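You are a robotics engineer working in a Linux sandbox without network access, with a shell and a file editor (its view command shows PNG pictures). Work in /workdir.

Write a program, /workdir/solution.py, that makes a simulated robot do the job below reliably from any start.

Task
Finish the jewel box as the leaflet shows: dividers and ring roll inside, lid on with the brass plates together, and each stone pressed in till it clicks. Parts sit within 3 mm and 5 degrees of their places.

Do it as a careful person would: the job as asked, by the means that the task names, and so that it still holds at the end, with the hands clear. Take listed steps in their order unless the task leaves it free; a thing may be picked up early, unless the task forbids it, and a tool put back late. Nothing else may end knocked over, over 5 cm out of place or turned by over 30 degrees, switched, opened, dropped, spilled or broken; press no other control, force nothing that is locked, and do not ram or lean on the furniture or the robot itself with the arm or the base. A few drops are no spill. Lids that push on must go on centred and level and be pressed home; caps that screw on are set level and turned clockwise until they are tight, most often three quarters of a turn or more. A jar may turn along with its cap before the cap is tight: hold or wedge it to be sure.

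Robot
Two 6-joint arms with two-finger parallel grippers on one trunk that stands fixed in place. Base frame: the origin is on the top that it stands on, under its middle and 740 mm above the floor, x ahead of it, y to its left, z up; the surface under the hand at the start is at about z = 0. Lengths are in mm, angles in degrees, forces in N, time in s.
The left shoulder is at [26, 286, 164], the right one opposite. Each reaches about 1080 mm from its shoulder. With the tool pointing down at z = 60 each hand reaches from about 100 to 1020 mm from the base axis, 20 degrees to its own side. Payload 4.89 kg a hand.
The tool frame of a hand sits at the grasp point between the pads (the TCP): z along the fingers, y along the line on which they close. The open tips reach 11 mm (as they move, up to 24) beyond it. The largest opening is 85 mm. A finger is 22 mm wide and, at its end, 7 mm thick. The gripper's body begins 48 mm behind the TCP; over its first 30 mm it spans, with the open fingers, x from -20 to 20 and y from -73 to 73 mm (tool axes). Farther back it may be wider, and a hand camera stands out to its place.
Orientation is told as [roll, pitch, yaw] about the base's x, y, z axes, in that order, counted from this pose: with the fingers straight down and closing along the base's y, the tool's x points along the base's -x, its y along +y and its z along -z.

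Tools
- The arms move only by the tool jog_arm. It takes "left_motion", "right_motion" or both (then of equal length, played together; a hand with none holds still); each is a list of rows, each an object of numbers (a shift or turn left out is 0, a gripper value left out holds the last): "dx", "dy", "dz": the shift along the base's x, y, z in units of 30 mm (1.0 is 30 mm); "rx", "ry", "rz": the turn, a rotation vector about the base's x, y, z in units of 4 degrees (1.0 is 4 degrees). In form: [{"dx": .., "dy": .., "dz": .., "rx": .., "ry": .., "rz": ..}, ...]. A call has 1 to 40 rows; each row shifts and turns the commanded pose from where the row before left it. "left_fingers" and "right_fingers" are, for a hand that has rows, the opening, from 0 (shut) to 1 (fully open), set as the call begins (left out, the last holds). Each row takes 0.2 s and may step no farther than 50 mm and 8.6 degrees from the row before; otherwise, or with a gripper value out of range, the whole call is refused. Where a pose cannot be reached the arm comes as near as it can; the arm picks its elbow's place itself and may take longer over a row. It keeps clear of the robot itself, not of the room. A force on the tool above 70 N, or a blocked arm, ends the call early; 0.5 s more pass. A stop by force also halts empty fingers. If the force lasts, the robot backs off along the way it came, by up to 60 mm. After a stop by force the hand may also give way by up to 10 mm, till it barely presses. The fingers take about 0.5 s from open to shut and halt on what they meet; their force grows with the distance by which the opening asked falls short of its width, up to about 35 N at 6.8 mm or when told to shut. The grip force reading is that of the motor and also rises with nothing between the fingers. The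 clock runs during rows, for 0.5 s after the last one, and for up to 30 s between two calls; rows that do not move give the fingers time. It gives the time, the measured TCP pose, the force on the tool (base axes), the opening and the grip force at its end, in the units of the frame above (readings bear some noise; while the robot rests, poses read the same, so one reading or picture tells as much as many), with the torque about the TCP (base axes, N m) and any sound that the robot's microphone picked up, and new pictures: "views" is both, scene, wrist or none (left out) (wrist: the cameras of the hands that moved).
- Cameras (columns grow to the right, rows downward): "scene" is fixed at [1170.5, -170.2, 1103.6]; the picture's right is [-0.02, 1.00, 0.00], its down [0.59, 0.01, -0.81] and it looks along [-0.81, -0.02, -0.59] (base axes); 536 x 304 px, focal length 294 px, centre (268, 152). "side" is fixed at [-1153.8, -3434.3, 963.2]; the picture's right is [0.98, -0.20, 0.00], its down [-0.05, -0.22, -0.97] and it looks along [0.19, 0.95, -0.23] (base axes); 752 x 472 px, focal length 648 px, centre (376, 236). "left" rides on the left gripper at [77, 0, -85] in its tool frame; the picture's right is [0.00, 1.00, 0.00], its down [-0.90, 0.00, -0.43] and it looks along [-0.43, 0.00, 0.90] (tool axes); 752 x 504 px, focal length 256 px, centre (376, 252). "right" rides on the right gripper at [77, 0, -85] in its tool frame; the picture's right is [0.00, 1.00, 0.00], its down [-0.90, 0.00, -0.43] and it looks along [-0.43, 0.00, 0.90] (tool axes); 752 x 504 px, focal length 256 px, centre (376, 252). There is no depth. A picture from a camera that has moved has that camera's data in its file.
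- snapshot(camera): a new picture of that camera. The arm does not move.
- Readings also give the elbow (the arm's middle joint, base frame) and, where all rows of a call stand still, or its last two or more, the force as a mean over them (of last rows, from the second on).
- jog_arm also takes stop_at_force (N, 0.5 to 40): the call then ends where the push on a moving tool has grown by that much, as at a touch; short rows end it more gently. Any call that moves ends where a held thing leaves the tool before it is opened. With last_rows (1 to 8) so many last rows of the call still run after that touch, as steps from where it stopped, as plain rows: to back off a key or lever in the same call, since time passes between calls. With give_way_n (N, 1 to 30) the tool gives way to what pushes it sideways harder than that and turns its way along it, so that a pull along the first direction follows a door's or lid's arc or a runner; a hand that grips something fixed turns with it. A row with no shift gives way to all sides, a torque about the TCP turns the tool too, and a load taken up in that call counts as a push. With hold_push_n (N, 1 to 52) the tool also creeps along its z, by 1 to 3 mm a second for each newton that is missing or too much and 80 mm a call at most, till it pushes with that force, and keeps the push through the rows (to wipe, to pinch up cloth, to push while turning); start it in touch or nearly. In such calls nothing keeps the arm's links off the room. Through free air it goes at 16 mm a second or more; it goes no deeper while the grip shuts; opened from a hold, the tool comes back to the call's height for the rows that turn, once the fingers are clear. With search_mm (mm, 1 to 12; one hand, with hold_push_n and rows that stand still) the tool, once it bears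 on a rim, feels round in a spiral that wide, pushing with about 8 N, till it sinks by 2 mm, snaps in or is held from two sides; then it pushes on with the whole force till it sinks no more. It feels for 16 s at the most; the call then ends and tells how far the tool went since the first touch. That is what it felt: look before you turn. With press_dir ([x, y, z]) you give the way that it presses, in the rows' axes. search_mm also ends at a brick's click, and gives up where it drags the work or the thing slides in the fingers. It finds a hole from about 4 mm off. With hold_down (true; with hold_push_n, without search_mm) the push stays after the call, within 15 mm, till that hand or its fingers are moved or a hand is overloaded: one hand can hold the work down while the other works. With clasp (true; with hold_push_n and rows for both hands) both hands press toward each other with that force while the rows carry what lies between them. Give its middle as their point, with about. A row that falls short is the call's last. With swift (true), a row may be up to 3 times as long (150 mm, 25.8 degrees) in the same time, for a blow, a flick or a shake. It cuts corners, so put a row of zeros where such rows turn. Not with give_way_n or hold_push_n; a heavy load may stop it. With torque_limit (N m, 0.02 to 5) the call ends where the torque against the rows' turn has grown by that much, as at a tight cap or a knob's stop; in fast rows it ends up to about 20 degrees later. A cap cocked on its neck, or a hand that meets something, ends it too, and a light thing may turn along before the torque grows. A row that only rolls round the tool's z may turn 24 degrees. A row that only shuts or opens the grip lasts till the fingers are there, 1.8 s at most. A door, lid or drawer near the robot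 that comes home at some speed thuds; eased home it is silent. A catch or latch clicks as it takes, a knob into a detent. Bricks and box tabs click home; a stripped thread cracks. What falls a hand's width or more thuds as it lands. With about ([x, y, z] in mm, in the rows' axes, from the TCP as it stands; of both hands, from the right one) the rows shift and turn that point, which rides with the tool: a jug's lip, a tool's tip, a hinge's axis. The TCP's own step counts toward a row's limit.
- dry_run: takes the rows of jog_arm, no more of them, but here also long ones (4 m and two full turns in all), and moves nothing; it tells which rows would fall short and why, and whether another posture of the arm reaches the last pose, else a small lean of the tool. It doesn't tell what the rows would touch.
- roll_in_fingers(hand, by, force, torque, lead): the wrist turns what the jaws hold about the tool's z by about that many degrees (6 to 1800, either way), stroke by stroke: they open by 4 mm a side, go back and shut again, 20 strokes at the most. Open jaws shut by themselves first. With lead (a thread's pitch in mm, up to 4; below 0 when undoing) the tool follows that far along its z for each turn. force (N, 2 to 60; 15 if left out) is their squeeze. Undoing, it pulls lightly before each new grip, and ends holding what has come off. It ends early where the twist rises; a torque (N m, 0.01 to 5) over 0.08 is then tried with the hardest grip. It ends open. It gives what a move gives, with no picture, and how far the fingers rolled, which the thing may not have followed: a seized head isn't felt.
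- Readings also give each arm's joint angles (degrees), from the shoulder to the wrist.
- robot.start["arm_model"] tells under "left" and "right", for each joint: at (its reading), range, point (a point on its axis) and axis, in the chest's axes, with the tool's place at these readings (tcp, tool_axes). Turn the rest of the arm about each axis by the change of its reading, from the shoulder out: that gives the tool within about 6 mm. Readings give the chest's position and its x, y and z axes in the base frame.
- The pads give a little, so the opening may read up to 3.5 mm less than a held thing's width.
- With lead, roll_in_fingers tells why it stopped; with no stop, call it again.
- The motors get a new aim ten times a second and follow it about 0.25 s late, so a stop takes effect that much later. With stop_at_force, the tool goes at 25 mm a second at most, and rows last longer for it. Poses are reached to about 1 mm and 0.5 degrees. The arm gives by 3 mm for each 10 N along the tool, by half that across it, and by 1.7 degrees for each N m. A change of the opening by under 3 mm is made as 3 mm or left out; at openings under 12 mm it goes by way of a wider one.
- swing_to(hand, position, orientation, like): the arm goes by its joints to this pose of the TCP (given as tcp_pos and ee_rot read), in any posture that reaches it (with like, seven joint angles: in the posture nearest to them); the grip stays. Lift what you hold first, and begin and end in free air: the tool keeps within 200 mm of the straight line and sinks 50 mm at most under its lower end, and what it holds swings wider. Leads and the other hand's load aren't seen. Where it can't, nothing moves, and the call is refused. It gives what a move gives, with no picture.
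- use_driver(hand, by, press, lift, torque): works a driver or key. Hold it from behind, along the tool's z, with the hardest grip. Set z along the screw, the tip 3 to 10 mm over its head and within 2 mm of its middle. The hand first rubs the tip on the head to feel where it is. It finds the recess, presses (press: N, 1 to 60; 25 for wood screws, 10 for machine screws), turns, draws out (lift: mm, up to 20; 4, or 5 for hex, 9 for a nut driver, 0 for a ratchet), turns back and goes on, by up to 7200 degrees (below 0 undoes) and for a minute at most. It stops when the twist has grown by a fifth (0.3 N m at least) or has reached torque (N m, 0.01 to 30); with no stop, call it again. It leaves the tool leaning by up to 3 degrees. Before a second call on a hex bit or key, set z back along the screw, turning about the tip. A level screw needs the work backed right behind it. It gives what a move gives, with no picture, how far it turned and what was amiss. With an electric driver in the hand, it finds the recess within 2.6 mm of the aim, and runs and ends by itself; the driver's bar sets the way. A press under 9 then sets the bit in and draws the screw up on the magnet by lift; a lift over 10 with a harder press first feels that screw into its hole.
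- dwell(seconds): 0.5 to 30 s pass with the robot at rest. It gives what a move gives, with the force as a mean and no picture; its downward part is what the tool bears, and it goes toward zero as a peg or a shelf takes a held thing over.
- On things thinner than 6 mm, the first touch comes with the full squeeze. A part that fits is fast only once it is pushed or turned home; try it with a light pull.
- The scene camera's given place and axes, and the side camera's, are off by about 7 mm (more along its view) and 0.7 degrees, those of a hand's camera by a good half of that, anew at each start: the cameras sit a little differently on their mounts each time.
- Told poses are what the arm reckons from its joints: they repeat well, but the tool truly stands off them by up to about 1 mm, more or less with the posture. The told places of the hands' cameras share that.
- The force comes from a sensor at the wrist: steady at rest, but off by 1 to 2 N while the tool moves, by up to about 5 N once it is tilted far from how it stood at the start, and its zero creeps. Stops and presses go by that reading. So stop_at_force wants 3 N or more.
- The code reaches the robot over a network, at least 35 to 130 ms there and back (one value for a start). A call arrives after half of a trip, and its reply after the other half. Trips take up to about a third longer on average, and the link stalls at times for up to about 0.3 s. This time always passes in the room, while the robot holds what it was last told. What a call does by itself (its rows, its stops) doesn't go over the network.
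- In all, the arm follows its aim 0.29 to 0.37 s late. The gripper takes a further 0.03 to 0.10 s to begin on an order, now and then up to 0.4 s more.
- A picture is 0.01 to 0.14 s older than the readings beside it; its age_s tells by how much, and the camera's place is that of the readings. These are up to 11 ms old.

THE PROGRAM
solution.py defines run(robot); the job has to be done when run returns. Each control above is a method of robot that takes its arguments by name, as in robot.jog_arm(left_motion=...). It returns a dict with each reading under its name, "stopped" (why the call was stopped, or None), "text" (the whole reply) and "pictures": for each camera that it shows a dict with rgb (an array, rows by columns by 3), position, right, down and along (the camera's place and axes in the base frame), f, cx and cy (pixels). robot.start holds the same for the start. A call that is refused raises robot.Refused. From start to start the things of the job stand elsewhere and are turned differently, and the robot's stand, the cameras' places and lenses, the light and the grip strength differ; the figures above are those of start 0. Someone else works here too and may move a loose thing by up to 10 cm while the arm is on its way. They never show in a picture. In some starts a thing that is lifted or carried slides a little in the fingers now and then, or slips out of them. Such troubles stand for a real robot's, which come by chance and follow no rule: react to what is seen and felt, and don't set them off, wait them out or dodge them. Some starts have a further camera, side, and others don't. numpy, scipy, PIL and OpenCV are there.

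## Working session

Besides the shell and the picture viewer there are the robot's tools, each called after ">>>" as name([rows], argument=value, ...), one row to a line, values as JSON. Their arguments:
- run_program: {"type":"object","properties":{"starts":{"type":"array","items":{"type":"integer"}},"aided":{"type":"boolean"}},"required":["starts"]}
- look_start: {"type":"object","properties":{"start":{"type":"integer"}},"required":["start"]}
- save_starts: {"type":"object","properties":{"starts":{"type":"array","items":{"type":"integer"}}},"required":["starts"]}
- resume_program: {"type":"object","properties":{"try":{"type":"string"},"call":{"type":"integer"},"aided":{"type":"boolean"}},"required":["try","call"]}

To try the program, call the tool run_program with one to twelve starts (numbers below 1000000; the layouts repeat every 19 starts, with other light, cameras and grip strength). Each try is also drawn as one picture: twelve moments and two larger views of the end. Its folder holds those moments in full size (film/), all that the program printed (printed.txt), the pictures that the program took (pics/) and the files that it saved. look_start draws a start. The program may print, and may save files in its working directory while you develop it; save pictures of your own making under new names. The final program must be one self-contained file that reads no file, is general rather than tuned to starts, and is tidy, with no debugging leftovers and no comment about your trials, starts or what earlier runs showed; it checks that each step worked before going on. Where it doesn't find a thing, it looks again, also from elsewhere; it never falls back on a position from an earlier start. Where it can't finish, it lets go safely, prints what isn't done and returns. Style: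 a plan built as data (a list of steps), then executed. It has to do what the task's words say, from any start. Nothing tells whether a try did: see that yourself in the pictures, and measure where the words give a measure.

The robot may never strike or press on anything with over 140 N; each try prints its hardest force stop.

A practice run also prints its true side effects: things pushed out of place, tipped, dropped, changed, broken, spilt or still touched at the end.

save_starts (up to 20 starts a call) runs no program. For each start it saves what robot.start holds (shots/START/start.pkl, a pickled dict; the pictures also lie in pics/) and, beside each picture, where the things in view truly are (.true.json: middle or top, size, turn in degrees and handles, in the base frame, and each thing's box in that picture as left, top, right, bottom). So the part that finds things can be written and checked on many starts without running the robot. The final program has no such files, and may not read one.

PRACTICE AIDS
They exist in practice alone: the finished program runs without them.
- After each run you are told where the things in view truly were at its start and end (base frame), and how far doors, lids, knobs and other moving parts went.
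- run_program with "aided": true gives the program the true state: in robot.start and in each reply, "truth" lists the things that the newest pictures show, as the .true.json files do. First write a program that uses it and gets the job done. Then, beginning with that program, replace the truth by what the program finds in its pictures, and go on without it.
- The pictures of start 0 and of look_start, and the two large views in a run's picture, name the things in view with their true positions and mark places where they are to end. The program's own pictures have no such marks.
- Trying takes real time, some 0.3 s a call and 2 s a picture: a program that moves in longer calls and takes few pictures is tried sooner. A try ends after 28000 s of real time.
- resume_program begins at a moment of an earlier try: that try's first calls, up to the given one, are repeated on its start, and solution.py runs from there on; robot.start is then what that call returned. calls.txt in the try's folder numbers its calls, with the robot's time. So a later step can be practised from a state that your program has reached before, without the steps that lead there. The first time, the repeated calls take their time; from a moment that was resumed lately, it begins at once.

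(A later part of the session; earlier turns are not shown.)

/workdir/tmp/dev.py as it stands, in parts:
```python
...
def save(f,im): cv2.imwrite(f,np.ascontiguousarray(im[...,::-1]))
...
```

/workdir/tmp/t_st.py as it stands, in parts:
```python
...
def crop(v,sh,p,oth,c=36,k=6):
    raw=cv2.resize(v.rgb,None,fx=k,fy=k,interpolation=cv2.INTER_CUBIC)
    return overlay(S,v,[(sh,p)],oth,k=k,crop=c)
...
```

View /workdir/tmp/m049b.png

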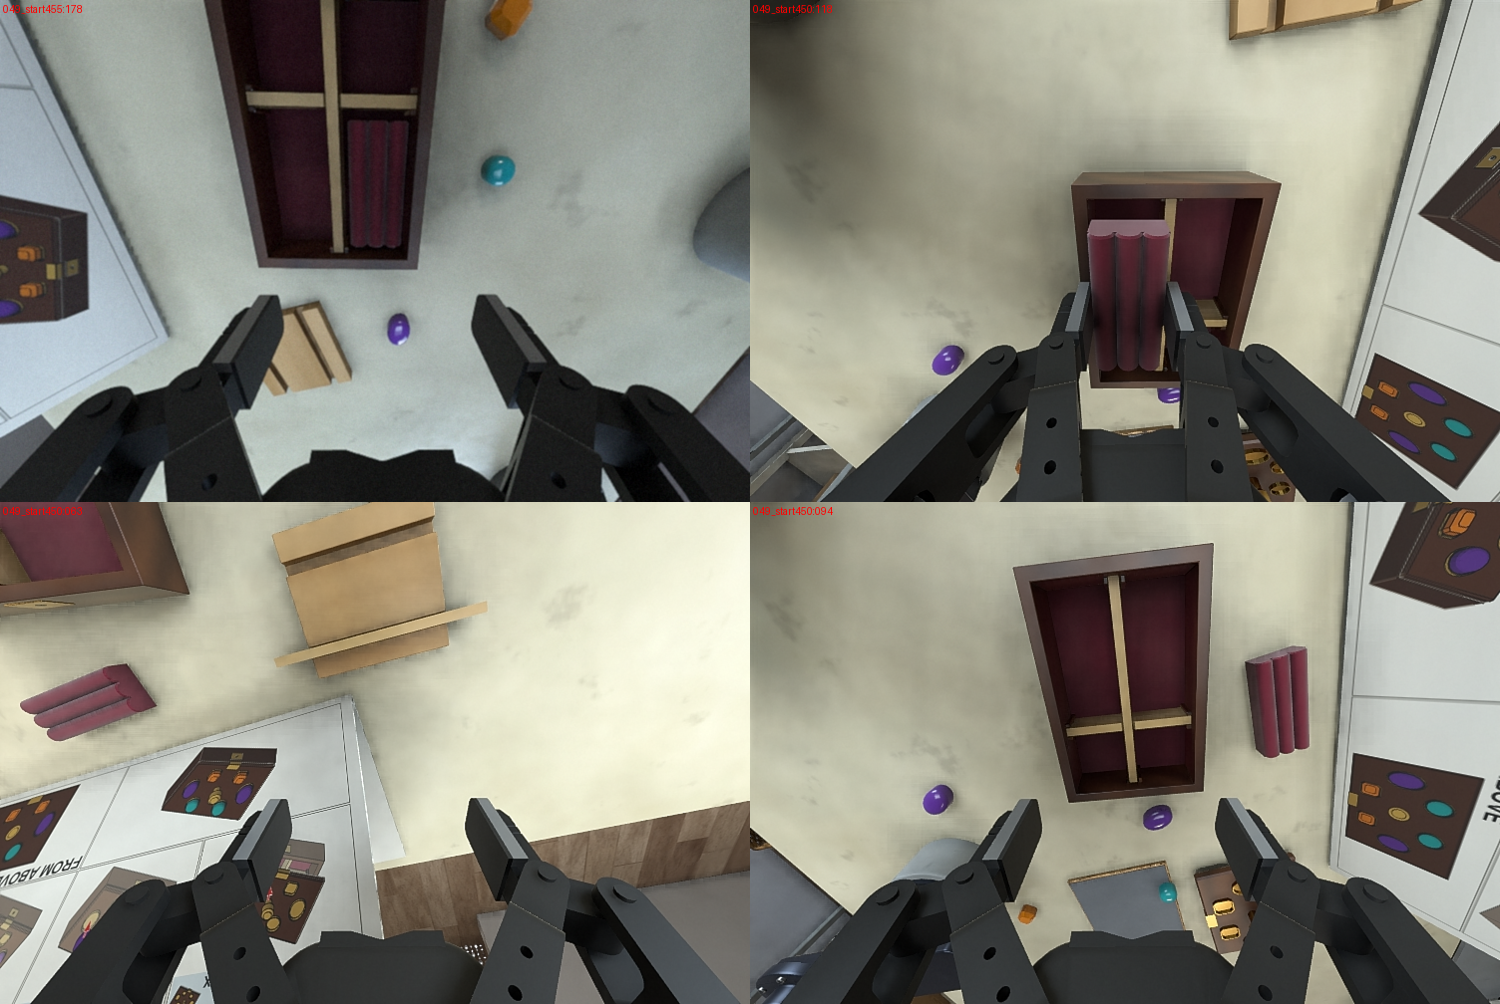

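>>> run_program(starts=[456,457,458,459,460,467])

```text
start 456: the program ran to its end; ended at 505 s after 334 calls; force stops 0; side effects: none; picture: runs/050_start456/film.png
truly, at the start (base frame, mm): jewel box middle [365.0, 87.0, 21.0], turned -160.0 degrees; short divider middle [394.0, 314.0, 17.0], turned -106.0 degrees; long divider middle [444.0, 300.0, 17.0], turned -106.0 degrees; ring roll middle [194.0, 144.0, 12.0], turned 101.0 degrees; jewel box lid middle [435.0, -199.0, 23.0], turned -92.0 degrees; oval stone middle [159.0, -8.0, 8.0], turned -144.0 degrees; oval stone middle [413.0, -333.0, 8.0], turned -126.0 degrees; round stone middle [339.0, -211.0, 11.0], turned 97.0 degrees; round stone middle [359.0, -338.0, 8.0], turned 150.0 degrees; square stone middle [331.0, -34.0, 7.0], turned 4.0 degrees; square stone middle [176.0, -109.0, 7.0], turned -130.0 degrees; leaflet middle [611.0, 0.0, 133.0], turned -88.0 degrees; scrap tray middle [415.0, -590.0, 11.0], turned -90.0 degrees; stone board middle [273.0, -190.0, 3.0], turned -90.0 degrees; divider rack middle [419.0, 307.0, 6.0], turned -106.0 degrees; cracked bead middle [285.0, -630.0, 15.0], turned -90.0 degrees
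truly, at the end (base frame, mm): jewel box middle [366.0, 88.0, 21.0], turned -159.0 degrees; short divider middle [387.0, 96.0, 21.0], turned 110.0 degrees; long divider middle [367.0, 87.0, 21.0], turned -159.0 degrees; ring roll middle [352.0, 55.0, 20.0], turned -159.0 degrees; jewel box lid middle [367.0, 88.0, 58.0], turned -159.0 degrees; oval stone middle [315.0, 68.0, 60.0], turned -159.0 degrees; oval stone middle [418.0, 107.0, 60.0], turned -160.0 degrees; round stone middle [353.0, 48.0, 60.0], turned 130.0 degrees; round stone middle [403.0, 67.0, 60.0], turned -151.0 degrees; square stone middle [330.0, 108.0, 59.0], turned 21.0 degrees; square stone middle [380.0, 127.0, 59.0], turned -159.0 degrees; candle cup middle [355.0, -790.0, 189.0], turned -90.0 degrees; drip pan middle [355.0, -790.0, 170.0], turned -90.0 degrees; purple cone bead middle [355.0, -790.0, 153.0], turned -90.0 degrees; scrap tray middle [415.0, -590.0, 11.0], turned -90.0 degrees; leaflet middle [617.0, -790.0, 133.0], turned -90.0 degrees
The box is finished.

start 457: the program ran to its end; ended at 609 s after 377 calls; force stops 0; side effects: none; picture: runs/050_start457/film.png
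truly, at the start (base frame, mm): jewel box middle [293.0, 8.0, 21.0], turned 170.0 degrees; short divider middle [304.0, 227.0, 17.0], turned -121.0 degrees; long divider middle [349.0, 201.0, 17.0], turned -121.0 degrees; ring roll middle [256.0, -126.0, 12.0], turned -64.0 degrees; jewel box lid middle [407.0, -260.0, 23.0], turned -92.0 degrees; oval stone middle [390.0, -426.0, 8.0], turned 83.0 degrees; oval stone middle [149.0, -177.0, 8.0], turned -174.0 degrees; round stone middle [159.0, -262.0, 8.0], turned 56.0 degrees; round stone middle [198.0, 110.0, 8.0], turned 116.0 degrees; square stone middle [245.0, -450.0, 7.0], turned -19.0 degrees; square stone middle [212.0, -168.0, 7.0], turned -1.0 degrees; leaflet middle [606.0, -76.0, 133.0], turned -88.0 degrees; divider rack middle [327.0, 214.0, 6.0], turned -121.0 degrees; stone board middle [270.0, -282.0, 3.0], turned -89.0 degrees
truly, at the end (base frame, mm): jewel box middle [293.0, 8.0, 21.0], turned 170.0 degrees; short divider middle [315.0, 4.0, 21.0], turned -100.0 degrees; long divider middle [292.0, 7.0, 21.0], turned 170.0 degrees; ring roll middle [262.0, -12.0, 20.0], turned -10.0 degrees; jewel box lid middle [294.0, 7.0, 58.0], turned 170.0 degrees; oval stone middle [348.0, -3.0, 60.0], turned 171.0 degrees; oval stone middle [240.0, 17.0, 60.0], turned 169.0 degrees; round stone middle [315.0, -29.0, 60.0], turned 86.0 degrees; round stone middle [261.0, -20.0, 60.0], turned 104.0 degrees; square stone middle [326.0, 34.0, 59.0], turned -10.0 degrees; square stone middle [273.0, 43.0, 59.0], turned -11.0 degrees
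The box is finished.

start 458: the program ran to its end; ended at 510 s after 321 calls; force stops 0; side effects: none; picture: runs/050_start458/film.png
truly, at the start (base frame, mm): jewel box middle [241.0, 176.0, 21.0], turned -49.0 degrees; short divider middle [416.0, 146.0, 17.0], turned -77.0 degrees; long divider middle [466.0, 158.0, 17.0], turned -77.0 degrees; jewel box lid middle [418.0, -220.0, 23.0], turned -86.0 degrees; oval stone middle [437.0, 16.0, 8.0], turned 32.0 degrees; oval stone middle [336.0, -411.0, 8.0], turned -53.0 degrees; round stone middle [449.0, -73.0, 8.0], turned -5.0 degrees; round stone middle [351.0, -13.0, 8.0], turned -171.0 degrees; leaflet middle [613.0, -40.0, 133.0], turned -89.0 degrees; divider rack middle [441.0, 152.0, 6.0], turned -77.0 degrees
truly, at the end (base frame, mm): jewel box middle [242.0, 176.0, 21.0], turned -49.0 degrees; short divider middle [228.0, 193.0, 21.0], turned 41.0 degrees; long divider middle [242.0, 176.0, 21.0], turned -49.0 degrees; jewel box lid middle [242.0, 177.0, 58.0], turned -49.0 degrees; oval stone middle [278.0, 135.0, 60.0], turned 131.0 degrees; oval stone middle [206.0, 218.0, 60.0], turned -49.0 degrees; round stone middle [249.0, 218.0, 60.0], turned 37.0 degrees; round stone middle [284.0, 177.0, 60.0], turned -155.0 degrees; square stone middle [236.0, 135.0, 59.0], turned -49.0 degrees; candle cup middle [355.0, -840.0, 189.0], turned -90.0 degrees; drip pan middle [355.0, -840.0, 170.0], turned -90.0 degrees; scrap tray middle [415.0, -640.0, 11.0], turned -90.0 degrees; purple cone bead middle [355.0, -840.0, 153.0], turned -90.0 degrees; leaflet middle [617.0, -840.0, 133.0], turned -90.0 degrees; cracked bead middle [285.0, -680.0, 15.0], turned -90.0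 degrees; candlestick foot middle [355.0, -840.0, 88.0], turned -90.0 degrees
The box is finished.

start 459: the program ran to its end; ended at 628 s after 390 calls; force stops 0; side effects: none; picture: runs/050_start459/film.png
truly, at the start (base frame, mm): jewel box middle [195.0, 176.0, 21.0], turned 93.0 degrees; short divider middle [324.0, 39.0, 17.0], turned -104.0 degrees; long divider middle [374.0, 26.0, 17.0], turned -104.0 degrees; ring roll middle [206.0, -17.0, 12.0], turned 32.0 degrees; jewel box lid middle [420.0, -261.0, 23.0], turned 95.0 degrees; oval stone middle [339.0, -80.0, 8.0], turned 14.0 degrees; oval stone middle [123.0, -88.0, 8.0], turned 39.0 degrees; round stone middle [151.0, -222.0, 8.0], turned -10.0 degrees; round stone middle [279.0, -436.0, 8.0], turned 120.0 degrees; square stone middle [449.0, -55.0, 7.0], turned 152.0 degrees; square stone middle [357.0, -144.0, 7.0], turned -53.0 degrees; leaflet middle [605.0, -32.0, 133.0], turned -87.0 degrees; stone board middle [273.0, -290.0, 3.0], turned -90.0 degrees; divider rack middle [349.0, 32.0, 6.0], turned -104.0 degrees; scrap tray middle [415.0, -690.0, 11.0], turned -90.0 degrees
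truly, at the end (base frame, mm): jewel box middle [195.0, 175.0, 21.0], turned 94.0 degrees; short divider middle [196.0, 153.0, 21.0], turned 4.0 degrees; long divider middle [196.0, 174.0, 21.0], turned 93.0 degrees; ring roll middle [168.0, 199.0, 20.0], turned 93.0 degrees; jewel box lid middle [196.0, 175.0, 58.0], turned 93.0 degrees; oval stone middle [199.0, 120.0, 60.0], turned 94.0 degrees; oval stone middle [192.0, 230.0, 60.0], turned 93.0 degrees; round stone middle [162.0, 200.0, 60.0], turned 31.0 degrees; round stone middle [165.0, 146.0, 60.0], turned 163.0 degrees; square stone middle [226.0, 204.0, 59.0], turned -177.0 degrees; square stone middle [229.0, 150.0, 59.0], turned 4.0 degrees
oval: the oval stone slipped out of the fingers
oval: the oval stone slipped out of the fingers
The box is finished.

start 460: the program ran to its end; ended at 502 s after 348 calls; force stops 0; side effects: none; picture: runs/050_start460/film.png
truly, at the start (base frame, mm): jewel box middle [335.0, 82.0, 21.0], turned -95.0 degrees; short divider middle [370.0, 347.0, 17.0], turned -59.0 degrees; long divider middle [414.0, 374.0, 17.0], turned -59.0 degrees; ring roll middle [171.0, 283.0, 12.0], turned -41.0 degrees; jewel box lid middle [564.0, -168.0, 23.0], turned 75.0 degrees; oval stone middle [428.0, -46.0, 8.0], turned 14.0 degrees; oval stone middle [213.0, 16.0, 8.0], turned -89.0 degrees; round stone middle [341.0, 237.0, 8.0], turned 32.0 degrees; square stone middle [447.0, 74.0, 7.0], turned 55.0 degrees; divider rack middle [392.0, 361.0, 6.0], turned -59.0 degrees; leaflet middle [596.0, 193.0, 133.0], turned -89.0 degrees; stone board middle [273.0, -140.0, 3.0], turned -90.0 degrees
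truly, at the end (base frame, mm): jewel box middle [334.0, 82.0, 21.0], turned -94.0 degrees; short divider middle [335.0, 104.0, 21.0], turned -3.0 degrees; long divider middle [334.0, 82.0, 21.0], turned -94.0 degrees; ring roll middle [357.0, 54.0, 20.0], turned -94.0 degrees; jewel box lid middle [335.0, 81.0, 58.0], turned -94.0 degrees; oval stone middle [338.0, 136.0, 60.0], turned 86.0 degrees; oval stone middle [331.0, 26.0, 60.0], turned -94.0 degrees; round stone middle [368.0, 106.0, 60.0], turned 50.0 degrees; round stone middle [365.0, 52.0, 60.0], turned 11.0 degrees; square stone middle [304.0, 110.0, 59.0], turned 87.0 degrees; square stone middle [301.0, 56.0, 59.0], turned 86.0 degrees; divider rack middle [392.0, 361.0, 6.0], turned -59.0 degrees
oval: the fingers missed the oval stone
The box is finished.

start 467: the program ran to its end; ended at 634 s after 372 calls; force stops 0; side effects: none; picture: runs/050_start467/film.png
truly, at the start (base frame, mm): jewel box middle [161.0, 128.0, 21.0], turned 3.0 degrees; short divider middle [267.0, 293.0, 17.0], turned -72.0 degrees; long divider middle [317.0, 309.0, 17.0], turned -72.0 degrees; ring roll middle [384.0, 123.0, 12.0], turned -41.0 degrees; jewel box lid middle [377.0, -51.0, 23.0], turned -112.0 degrees; round stone middle [348.0, -215.0, 8.0], turned 76.0 degrees; round stone middle [426.0, 240.0, 8.0], turned -50.0 degrees; leaflet middle [567.0, 130.0, 133.0], turned -90.0 degrees; divider rack middle [292.0, 301.0, 6.0], turned -72.0 degrees
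truly, at the end (base frame, mm): jewel box middle [163.0, 129.0, 21.0], turned 3.0 degrees; short divider middle [141.0, 128.0, 21.0], turned -87.0 degrees; long divider middle [162.0, 129.0, 21.0], turned 3.0 degrees; ring roll middle [187.0, 155.0, 20.0], turned 2.0 degrees; jewel box lid middle [163.0, 130.0, 58.0], turned 3.0 degrees; oval stone middle [218.0, 132.0, 60.0], turned -180.0 degrees; oval stone middle [108.0, 127.0, 60.0], turned 4.0 degrees; round stone middle [135.0, 160.0, 60.0], turned 87.0 degrees; round stone middle [189.0, 163.0, 60.0], turned -85.0 degrees; square stone middle [192.0, 99.0, 59.0], turned 2.0 degrees; candle cup middle [305.0, -690.0, 189.0], turned -90.0 degrees; drip pan middle [305.0, -690.0, 170.0], turned -90.0 degrees; leaflet middle [567.0, -690.0, 133.0], turned -90.0 degrees; scrap tray middle [365.0, -490.0, 11.0], turned -90.0 degrees; candlestick foot middle [305.0, -690.0, 88.0], turned -90.0 degrees; leaflet middle [771.0, -690.0, 133.0], turned 90.0 degrees
long divider: the long divider slipped out of the fingers
oval: the fingers missed the oval stone
The box is finished.
```

```bash
cd /workdir; python tmp/chk.py - <<'EOF'
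456 : jewel box middle [366.0, 88.0, 21.0], turned -159.0 degrees; short divider middle [387.0, 96.0, 21.0], turned 110.0 degrees; long divider middle [367.0, 87.0, 21.0], turned -159.0 degrees; ring roll middle [352.0, 55.0, 20.0], turned -159.0 degrees; jewel box lid middle [367.0, 88.0, 58.0], turned -159.0 degrees; oval stone middle [315.0, 68.0, 60.0], turned -159.0 degrees; oval stone middle [418.0, 107.0, 60.0], turned -160.0 degrees; round stone middle [353.0, 48.0, 60.0], turned 130.0 degrees; round stone middle [403.0, 67.0, 60.0], turned -151.0 degrees; square stone middle [330.0, 108.0, 59.0], turned 21.0 degrees; square stone middle [380.0, 127.0, 59.0], turned -159.0 degrees
457 : jewel box middle [293.0, 8.0, 21.0], turned 170.0 degrees; short divider middle [315.0, 4.0, 21.0], turned -100.0 degrees; long divider middle [292.0, 7.0, 21.0], turned 170.0 degrees; ring roll middle [262.0, -12.0, 20.0], turned -10.0 degrees; jewel box lid middle [294.0, 7.0, 58.0], turned 170.0 degrees; oval stone middle [348.0, -3.0, 60.0], turned 171.0 degrees; oval stone middle [240.0, 17.0, 60.0], turned 169.0 degrees; round stone middle [315.0, -29.0, 60.0], turned 86.0 degrees; round stone middle [261.0, -20.0, 60.0], turned 104.0 degrees; square stone middle [326.0, 34.0, 59.0], turned -10.0 degrees; square stone middle [273.0, 43.0, 59.0], turned -11.0 degrees
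458 : jewel box middle [242.0, 176.0, 21.0], turned -49.0 degrees; short divider middle [228.0, 193.0, 21.0], turned 41.0 degrees; long divider middle [242.0, 176.0, 21.0], turned -49.0 degrees; jewel box lid middle [242.0, 177.0, 58.0], turned -49.0 degrees; oval stone middle [278.0, 135.0, 60.0], turned 131.0 degrees; oval stone middle [206.0, 218.0, 60.0], turned -49.0 degrees; round stone middle [249.0, 218.0, 60.0], turned 37.0 degrees; round stone middle [284.0, 177.0, 60.0], turned -155.0 degrees; square stone middle [236.0, 135.0, 59.0], turned -49.0 degrees
459 : jewel box middle [195.0, 175.0, 21.0], turned 94.0 degrees; short divider middle [196.0, 153.0, 21.0], turned 4.0 degrees; long divider middle [196.0, 174.0, 21.0], turned 93.0 degrees; ring roll middle [168.0, 199.0, 20.0], turned 93.0 degrees; jewel box lid middle [196.0, 175.0, 58.0], turned 93.0 degrees; oval stone middle [199.0, 120.0, 60.0], turned 94.0 degrees; oval stone middle [192.0, 230.0, 60.0], turned 93.0 degrees; round stone middle [162.0, 200.0, 60.0], turned 31.0 degrees; round stone middle [165.0, 146.0, 60.0], turned 163.0 degrees; square stone middle [226.0, 204.0, 59.0], turned -177.0 degrees; square stone middle [229.0, 150.0, 59.0], turned 4.0 degrees
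460 : jewel box middle [334.0, 82.0, 21.0], turned -94.0 degrees; short divider middle [335.0, 104.0, 21.0], turned -3.0 degrees; long divider middle [334.0, 82.0, 21.0], turned -94.0 degrees; ring roll middle [357.0, 54.0, 20.0], turned -94.0 degrees; jewel box lid middle [335.0, 81.0, 58.0], turned -94.0 degrees; oval stone middle [338.0, 136.0, 60.0], turned 86.0 degrees; oval stone middle [331.0, 26.0, 60.0], turned -94.0 degrees; round stone middle [368.0, 106.0, 60.0], turned 50.0 degrees; round stone middle [365.0, 52.0, 60.0], turned 11.0 degrees; square stone middle [304.0, 110.0, 59.0], turned 87.0 degrees; square stone middle [301.0, 56.0, 59.0], turned 86.0 degrees
467 : jewel box middle [163.0, 129.0, 21.0], turned 3.0 degrees; short divider middle [141.0, 128.0, 21.0], turned -87.0 degrees; long divider middle [162.0, 129.0, 21.0], turned 3.0 degrees; ring roll middle [187.0, 155.0, 20.0], turned 2.0 degrees; jewel box lid middle [163.0, 130.0, 58.0], turned 3.0 degrees; oval stone middle [218.0, 132.0, 60.0], turned -180.0 degrees; oval stone middle [108.0, 127.0, 60.0], turned 4.0 degrees; round stone middle [135.0, 160.0, 60.0], turned 87.0 degrees; round stone middle [189.0, 163.0, 60.0], turned -85.0 degrees; square stone middle [192.0, 99.0, 59.0], turned 2.0 degrees
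EOF
for s in 458 467; do ls runs/050_start$s/pics | grep png | tr '\n' ' '; echo; done
python - <<'EOF'
from PIL import Image
import glob
fs=[sorted(glob.glob(f'/workdir/runs/{d}/film/*.png'))[-1] for d in ('049_start450','049_start452','050_start458','050_start467')]
W=Image.new('RGB',(1280,800))
for i,f in enumerate(fs): W.paste(Image.open(f).convert('RGB'),(i%2*640,i//2*400))
W.save('/workdir/tmp/ends.png')
EOF
```

```text
456 short:0.5,1 long:1.4,0 ring:1.8,0 lid:1.0,0 oval:0.5,0/1.0,1 round:0.9,0/0.9,0 square:0.7,0/0.6,0
457 short:0.4,0 long:1.4,0 ring:0.6,0 lid:1.4,0 oval:1.7,1/1.3,1 round:1.3,0/1.2,0 square:1.2,0/1.6,1
458 short:0.6,0 long:0.0,0 lid:1.0,0 oval:0.5,0/0.5,0 round:0.8,0/0.4,0 square:0.6,0
459 short:0.5,0 long:1.4,1 ring:0.7,1 lid:1.0,1 oval:0.2,0/0.8,1 round:0.9,0/0.2,0 square:1.0,1/0.4,0
460 short:0.5,1 long:0.0,0 ring:0.2,0 lid:1.4,0 oval:0.9,0/1.4,0 round:0.7,0/1.3,0 square:1.2,1/1.5,0
467 short:0.2,0 long:1.0,0 ring:1.2,1 lid:1.0,0 oval:0.1,3/0.9,1 round:0.8,0/1.0,0 square:0.7,1
000_left.png 000_right.png 000_scene.png 000_side.png 007_left.png 011_left.png 014_left.png 017_left.png 021_left.png 025_left.png 028_left.png 032_left.png 036_left.png 041_left.png 049_left.png 062_left.png 065_left.png 069_left.png 073_left.png 083_left.png 094_left.png 098_left.png 101_left.png 105_left.png 118_left.png 126_left.png 130_left.png 134_left.png 145_left.png 160_left.png 164_left.png 167_left.png 170_left.png 175_left.png 185_left.png 202_right.png 205_right.png 208_right.png 212_right.png 215_right.png 218_right.png 222_right.png 235_right.png 245_right.png 249_right.png 253_right.png 261_right.png 273_right.png 276_right.png 281_right.png 287_right.png 305_left.png 308_left.png 312_left.png 323_left.png 339_right.png 342_right.png 346_right.png 353_right.png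 
000_left.png 000_right.png 000_scene.png 000_side.png 007_left.png 011_left.png 014_left.png 018_left.png 022_left.png 026_left.png 030_left.png 033_left.png 037_left.png 042_left.png 059_left.png 075_left.png 078_left.png 082_left.png 086_left.png 097_left.png 100_left.png 104_left.png 109_left.png 116_left.png 129_left.png 132_left.png 136_left.png 140_left.png 149_left.png 158_left.png 161_left.png 166_left.png 175_left.png 193_left.png 196_left.png 199_left.png 203_left.png 207_left.png 218_left.png 227_right.png 230_right.png 234_right.png 237_right.png 240_right.png 243_right.png 248_right.png 255_right.png 265_right.png 284_left.png 287_left.png 291_left.png 302_left.png 313_left.png 316_left.png 321_left.png 331_left.png 340_left.png 343_left.png 347_left.png 353_left.png 368_right.png 371_right.png 375_right.png 383_right.png 392_right.png 395_right.png 399_right.png 407_right.png 
```

View /workdir/tmp/ends.png

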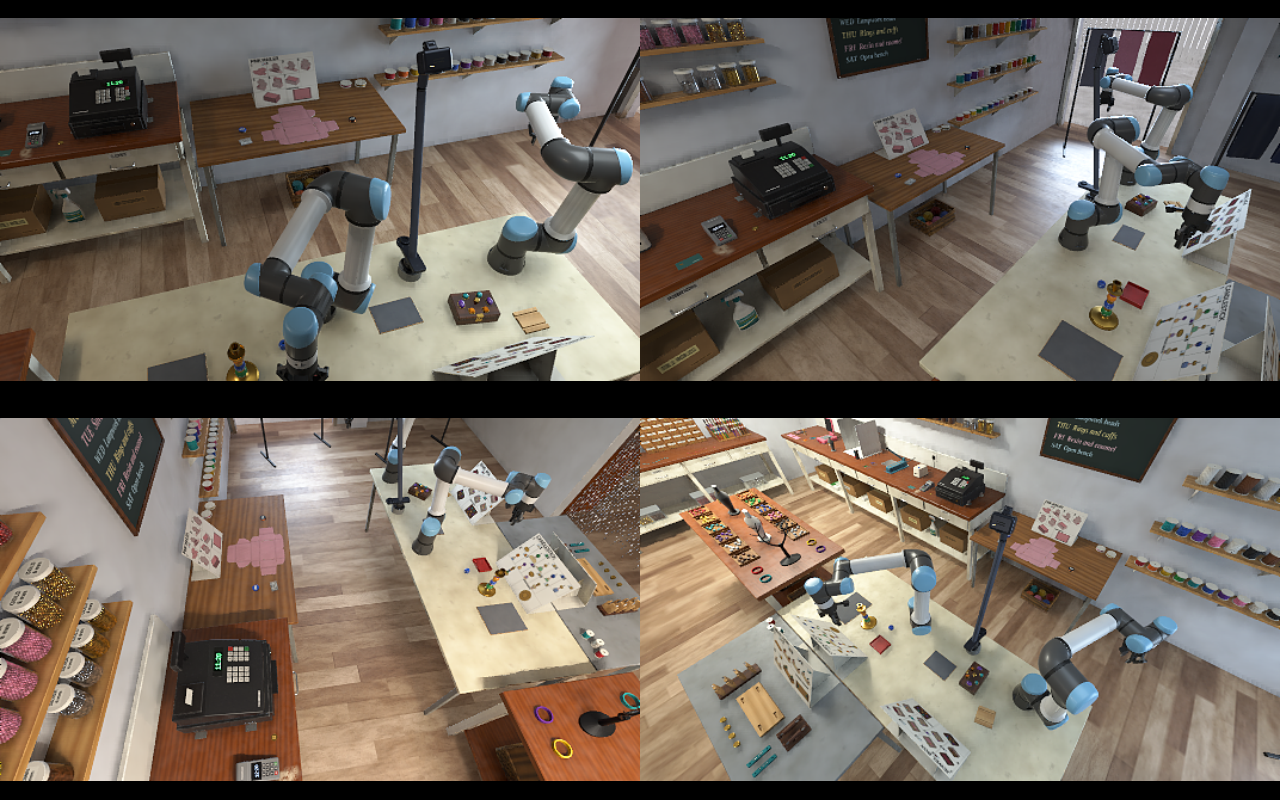

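```bash
cd /workdir; python - <<'EOF'
from PIL import Image,ImageDraw
import glob
ds=('049_start450','049_start452','050_start458','050_start467')
at=[(473,307),(501,205),(421,92),(334,277)]
W=Image.new('RGB',(1500,1000))
for i,(d,(x,y)) in enumerate(zip(ds,at)):
    im=Image.open(sorted(glob.glob(f'runs/{d}/film/*.png'))[-1]).convert('RGB')
    r=32 if i==0 else 22
    c=im.crop((x-r,y-r,x+r,y+r)).resize((375,375),Image.LANCZOS); ImageDraw.Draw(c).text((3,3),d,fill='red'); W.paste(c,(i*375,0))
for i,(d,n) in enumerate((('050_start458',126),('050_start458',353),('050_start467',407))):
    im=Image.open(glob.glob(f'runs/{d}/pics/{n:03d}_*.png')[0]).convert('RGB').crop((126,0,626,504)); ImageDraw.Draw(im).text((3,3),f'{d}:{n}',fill='red'); W.paste(im,(i*500,400))
W.crop((0,0,1500,904)).save('tmp/ends2.png')
EOF
```

```text
(no output)
```

View /workdir/tmp/ends2.png

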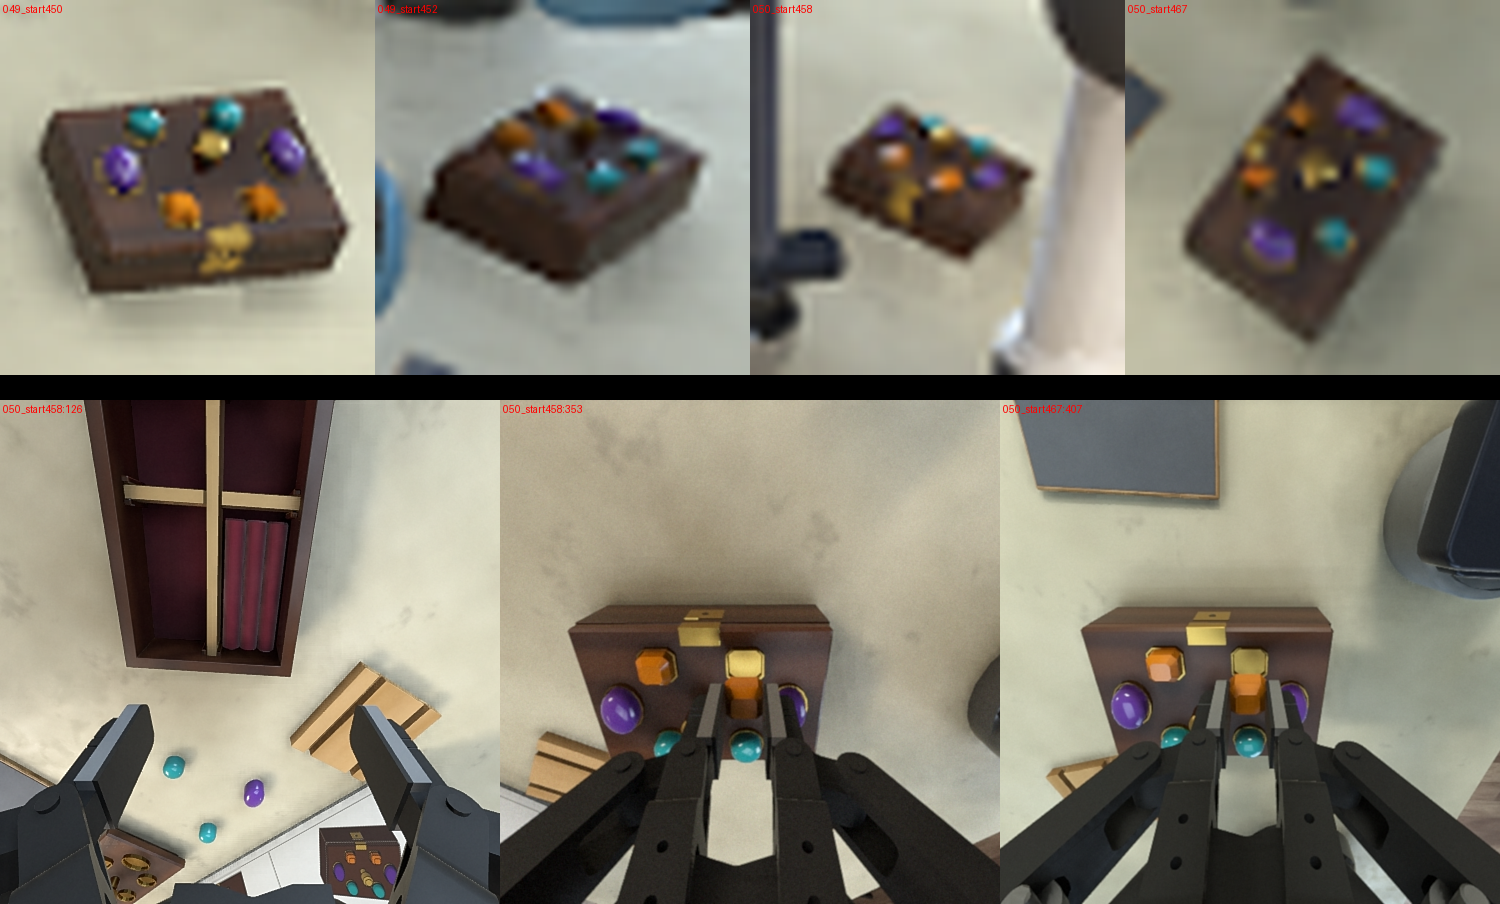

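>>> run_program(starts=[461,462,463,464])

```text
start 461: the program ran to its end; ended at 547 s after 352 calls; force stops 0; side effects: none; picture: runs/051_start461/film.png
truly, at the start (base frame, mm): jewel box middle [166.0, 167.0, 21.0], turned -3.0 degrees; short divider middle [320.0, 352.0, 17.0], turned -122.0 degrees; long divider middle [364.0, 324.0, 17.0], turned -122.0 degrees; ring roll middle [456.0, 109.0, 12.0], turned -118.0 degrees; jewel box lid middle [512.0, -250.0, 23.0], turned 75.0 degrees; oval stone middle [396.0, -19.0, 8.0], turned 124.0 degrees; oval stone middle [211.0, 26.0, 8.0], turned 80.0 degrees; round stone middle [244.0, -269.0, 8.0], turned -92.0 degrees; round stone middle [275.0, 9.0, 8.0], turned -137.0 degrees; square stone middle [456.0, 5.0, 7.0], turned 143.0 degrees; square stone middle [350.0, 142.0, 7.0], turned -31.0 degrees; leaflet middle [617.0, 80.0, 133.0], turned -90.0 degrees; stone board middle [273.0, -140.0, 3.0], turned -90.0 degrees; divider rack middle [342.0, 338.0, 6.0], turned -122.0 degrees
truly, at the end (base frame, mm): jewel box middle [166.0, 166.0, 21.0], turned -2.0 degrees; short divider middle [144.0, 167.0, 21.0], turned 88.0 degrees; long divider middle [166.0, 166.0, 21.0], turned -2.0 degrees; ring roll middle [194.0, 190.0, 20.0], turned 177.0 degrees; jewel box lid middle [166.0, 165.0, 58.0], turned -2.0 degrees; oval stone middle [111.0, 167.0, 60.0], turned -2.0 degrees; oval stone middle [221.0, 163.0, 60.0], turned -3.0 degrees; round stone middle [140.0, 198.0, 60.0], turned -68.0 degrees; round stone middle [194.0, 196.0, 60.0], turned -114.0 degrees; square stone middle [138.0, 134.0, 59.0], turned 88.0 degrees; square stone middle [191.0, 132.0, 59.0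], turned -3.0 degrees; divider rack middle [342.0, 338.0, 6.0], turned -122.0 degrees
lid: the lid slipped out of the fingers
oval: the oval stone slipped out of the fingers
The box is finished.

start 462: the program ran to its end; ended at 455 s after 305 calls; force stops 0; side effects: none; picture: runs/051_start462/film.png
truly, at the start (base frame, mm): jewel box middle [415.0, 44.0, 21.0], turned -82.0 degrees; short divider middle [353.0, 246.0, 17.0], turned -68.0 degrees; long divider middle [401.0, 265.0, 17.0], turned -68.0 degrees; ring roll middle [318.0, 429.0, 12.0], turned 75.0 degrees; jewel box lid middle [449.0, -158.0, 23.0], turned 85.0 degrees; round stone middle [306.0, 56.0, 8.0], turned -114.0 degrees; square stone middle [309.0, 162.0, 7.0], turned -37.0 degrees; leaflet middle [613.0, 158.0, 133.0], turned -89.0 degrees; divider rack middle [377.0, 255.0, 6.0], turned -68.0 degrees
truly, at the end (base frame, mm): jewel box middle [415.0, 45.0, 21.0], turned -82.0 degrees; short divider middle [413.0, 67.0, 21.0], turned 8.0 degrees; long divider middle [416.0, 44.0, 21.0], turned -82.0 degrees; ring roll middle [443.0, 21.0, 20.0], turned -83.0 degrees; jewel box lid middle [416.0, 44.0, 58.0], turned -82.0 degrees; oval stone middle [409.0, 99.0, 60.0], turned -84.0 degrees; round stone middle [444.0, 75.0, 60.0], turned 88.0 degrees; round stone middle [452.0, 22.0, 60.0], turned -112.0 degrees; square stone middle [381.0, 67.0, 59.0], turned 8.0 degrees; square stone middle [388.0, 13.0, 59.0], turned -83.0 degrees
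The box is finished.

start 463: the program ran to its end; ended at 480 s after 311 calls; force stops 0; side effects: none; picture: runs/051_start463/film.png
truly, at the start (base frame, mm): jewel box middle [195.0, -28.0, 21.0], turned 4.0 degrees; short divider middle [385.0, 218.0, 17.0], turned -94.0 degrees; long divider middle [436.0, 214.0, 17.0], turned -94.0 degrees; ring roll middle [258.0, 228.0, 12.0], turned 105.0 degrees; jewel box lid middle [417.0, -270.0, 23.0], turned -81.0 degrees; oval stone middle [348.0, -130.0, 8.0], turned 1.0 degrees; round stone middle [481.0, 20.0, 8.0], turned -172.0 degrees; leaflet middle [617.0, -20.0, 133.0], turned -90.0 degrees; divider rack middle [410.0, 216.0, 6.0], turned -94.0 degrees; scrap tray middle [415.0, -640.0, 11.0], turned -90.0 degrees; leaflet middle [617.0, -840.0, 133.0], turned -90.0 degrees; candle cup middle [355.0, -840.0, 189.0], turned -90.0 degrees; leaflet middle [821.0, -840.0, 133.0], turned 90.0 degrees; drip pan middle [355.0, -840.0, 170.0], turned -90.0 degrees
truly, at the end (base frame, mm): jewel box middle [195.0, -28.0, 21.0], turned 5.0 degrees; short divider middle [174.0, -30.0, 21.0], turned -85.0 degrees; long divider middle [195.0, -28.0, 21.0], turned 4.0 degrees; jewel box lid middle [195.0, -28.0, 58.0], turned 5.0 degrees; oval stone middle [249.0, -24.0, 60.0], turned 4.0 degrees; oval stone middle [140.0, -33.0, 60.0], turned -175.0 degrees; round stone middle [219.0, 6.0, 60.0], turned -16.0 degrees; round stone middle [165.0, 1.0, 60.0], turned 165.0 degrees; square stone middle [224.0, -58.0, 59.0], turned 4.0 degrees; square stone middle [170.0, -62.0, 59.0], turned 5.0 degrees
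The box is finished.

start 464: the program ran to its end; ended at 501 s after 314 calls; force stops 0; side effects: none; picture: runs/051_start464/film.png
truly, at the start (base frame, mm): jewel box middle [384.0, 87.0, 21.0], turned -11.0 degrees; short divider middle [390.0, 278.0, 17.0], turned -58.0 degrees; long divider middle [434.0, 306.0, 17.0], turned -58.0 degrees; ring roll middle [154.0, 264.0, 12.0], turned 113.0 degrees; jewel box lid middle [411.0, -188.0, 23.0], turned -88.0 degrees; oval stone middle [329.0, 188.0, 8.0], turned -98.0 degrees; round stone middle [112.0, 62.0, 8.0], turned -55.0 degrees; round stone middle [220.0, 89.0, 8.0], turned 154.0 degrees; square stone middle [210.0, -29.0, 7.0], turned 134.0 degrees; square stone middle [389.0, -64.0, 7.0], turned 126.0 degrees; leaflet middle [608.0, 35.0, 133.0], turned -91.0 degrees; divider rack middle [412.0, 292.0, 6.0], turned -58.0 degrees
truly, at the end (base frame, mm): jewel box middle [384.0, 85.0, 21.0], turned -11.0 degrees; short divider middle [363.0, 90.0, 21.0], turned -101.0 degrees; long divider middle [384.0, 85.0, 21.0], turned -11.0 degrees; ring roll middle [415.0, 104.0, 20.0], turned -11.0 degrees; jewel box lid middle [384.0, 84.0, 58.0], turned -11.0 degrees; oval stone middle [438.0, 74.0, 60.0], turned 170.0 degrees; oval stone middle [330.0, 95.0, 60.0], turned -12.0 degrees; round stone middle [363.0, 121.0, 60.0], turned -24.0 degrees; round stone middle [416.0, 111.0, 60.0], turned 174.0 degrees; square stone middle [351.0, 58.0, 59.0], turned 169.0 degrees; square stone middle [404.0, 48.0, 59.0], turned 169.0 degrees; divider rack middle [412.0, 292.0, 6.0], turned -58.0 degrees
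The box is finished.
```

>>> run_program(starts=[465,466,468])

```text
start 465: the program ran to its end; ended at 451 s after 316 calls; force stops 0; side effects: none; picture: runs/052_start465/film.png
truly, at the start (base frame, mm): jewel box middle [366.0, 76.0, 21.0], turned 171.0 degrees; short divider middle [341.0, 245.0, 17.0], turned -87.0 degrees; long divider middle [393.0, 248.0, 17.0], turned -87.0 degrees; ring roll middle [161.0, 147.0, 12.0], turned -12.0 degrees; jewel box lid middle [428.0, -250.0, 23.0], turned -100.0 degrees; oval stone middle [353.0, -29.0, 8.0], turned -12.0 degrees; oval stone middle [135.0, -136.0, 12.0], turned -83.0 degrees; round stone middle [329.0, -74.0, 8.0], turned -170.0 degrees; square stone middle [224.0, 10.0, 7.0], turned -18.0 degrees; square stone middle [126.0, 39.0, 7.0], turned -119.0 degrees; divider rack middle [367.0, 246.0, 6.0], turned -87.0 degrees; leaflet middle [617.0, 30.0, 133.0], turned -90.0 degrees; stone board middle [203.0, -184.0, 3.0], turned -85.0 degrees
truly, at the end (base frame, mm): jewel box middle [366.0, 76.0, 21.0], turned 171.0 degrees; ring roll middle [337.0, 56.0, 20.0], turned -8.0 degrees; jewel box lid middle [366.0, 76.0, 58.0], turned 171.0 degrees; oval stone middle [312.0, 85.0, 60.0], turned -8.0 degrees; oval stone middle [420.0, 68.0, 60.0], turned -9.0 degrees; round stone middle [388.0, 41.0, 60.0], turned -153.0 degrees; round stone middle [334.0, 49.0, 60.0], turned 166.0 degrees; square stone middle [344.0, 112.0, 59.0], turned -9.0 degrees; square stone middle [398.0, 104.0, 59.0], turned -99.0 degrees
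The box is finished.

start 466: the program ran to its end; ended at 649 s after 413 calls; force stops 0; side effects: none; picture: runs/052_start466/film.png
truly, at the start (base frame, mm): jewel box middle [170.0, 86.0, 21.0], turned 21.0 degrees; short divider middle [363.0, 221.0, 17.0], turned -75.0 degrees; long divider middle [413.0, 235.0, 17.0], turned -75.0 degrees; ring roll middle [230.0, 267.0, 12.0], turned 41.0 degrees; jewel box lid middle [342.0, 33.0, 23.0], turned -91.0 degrees; oval stone middle [458.0, -153.0, 8.0], turned 129.0 degrees; leaflet middle [611.0, -65.0, 133.0], turned -88.0 degrees; divider rack middle [388.0, 228.0, 6.0], turned -75.0 degrees; scrap tray middle [415.0, -640.0, 11.0], turned -90.0 degrees
truly, at the end (base frame, mm): jewel box middle [170.0, 86.0, 21.0], turned 22.0 degrees; short divider middle [150.0, 78.0, 21.0], turned -68.0 degrees; long divider middle [171.0, 86.0, 21.0], turned 22.0 degrees; ring roll middle [187.0, 119.0, 20.0], turned 22.0 degrees; jewel box lid middle [171.0, 86.0, 58.0], turned 22.0 degrees; oval stone middle [222.0, 106.0, 60.0], turned -158.0 degrees; oval stone middle [120.0, 66.0, 60.0], turned -158.0 degrees; round stone middle [184.0, 126.0, 60.0], turned 151.0 degrees; round stone middle [134.0, 106.0, 60.0], turned -50.0 degrees; square stone middle [158.0, 46.0, 59.0], turned 112.0 degrees; square stone middle [208.0, 66.0, 59.0], turned -159.0 degrees
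The box is finished.

start 468: the program ran to its end; ended at 555 s after 345 calls; force stops 0; side effects: none; picture: runs/052_start468/film.png
truly, at the start (base frame, mm): jewel box middle [193.0, 265.0, 21.0], turned 158.0 degrees; short divider middle [395.0, 210.0, 17.0], turned -93.0 degrees; long divider middle [447.0, 208.0, 17.0], turned -93.0 degrees; ring roll middle [173.0, 92.0, 12.0], turned 121.0 degrees; jewel box lid middle [430.0, -320.0, 23.0], turned 109.0 degrees; oval stone middle [417.0, -51.0, 8.0], turned -32.0 degrees; oval stone middle [318.0, 54.0, 8.0], turned -133.0 degrees; round stone middle [230.0, -21.0, 8.0], turned 46.0 degrees; square stone middle [344.0, 105.0, 7.0], turned 58.0 degrees; square stone middle [274.0, -9.0, 7.0], turned -142.0 degrees; leaflet middle [617.0, 30.0, 133.0], turned -90.0 degrees; divider rack middle [421.0, 209.0, 6.0], turned -93.0 degrees
truly, at the end (base frame, mm): jewel box middle [193.0, 267.0, 21.0], turned 157.0 degrees; short divider middle [214.0, 258.0, 21.0], turned -113.0 degrees; long divider middle [193.0, 267.0, 21.0], turned 157.0 degrees; ring roll middle [159.0, 254.0, 20.0], turned 157.0 degrees; jewel box lid middle [194.0, 266.0, 58.0], turned 157.0 degrees; oval stone middle [244.0, 244.0, 60.0], turned -23.0 degrees; oval stone middle [143.0, 287.0, 60.0], turned -23.0 degrees; round stone middle [156.0, 247.0, 60.0], turned 60.0 degrees; square stone middle [181.0, 306.0, 59.0], turned 66.0 degrees; square stone middle [231.0, 285.0, 59.0], turned -113.0 degrees; candle cup middle [355.0, -790.0, 189.0], turned -90.0 degrees; drip pan middle [355.0, -790.0, 170.0], turned -90.0 degrees; purple cone bead middle [355.0, -790.0, 153.0], turned -90.0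 degrees; scrap tray middle [415.0, -590.0, 11.0], turned -90.0 degrees; leaflet middle [617.0, -790.0, 133.0], turned -90.0 degrees; cracked bead middle [285.0, -630.0, 15.0], turned -90.0 degrees
The box is finished.
```

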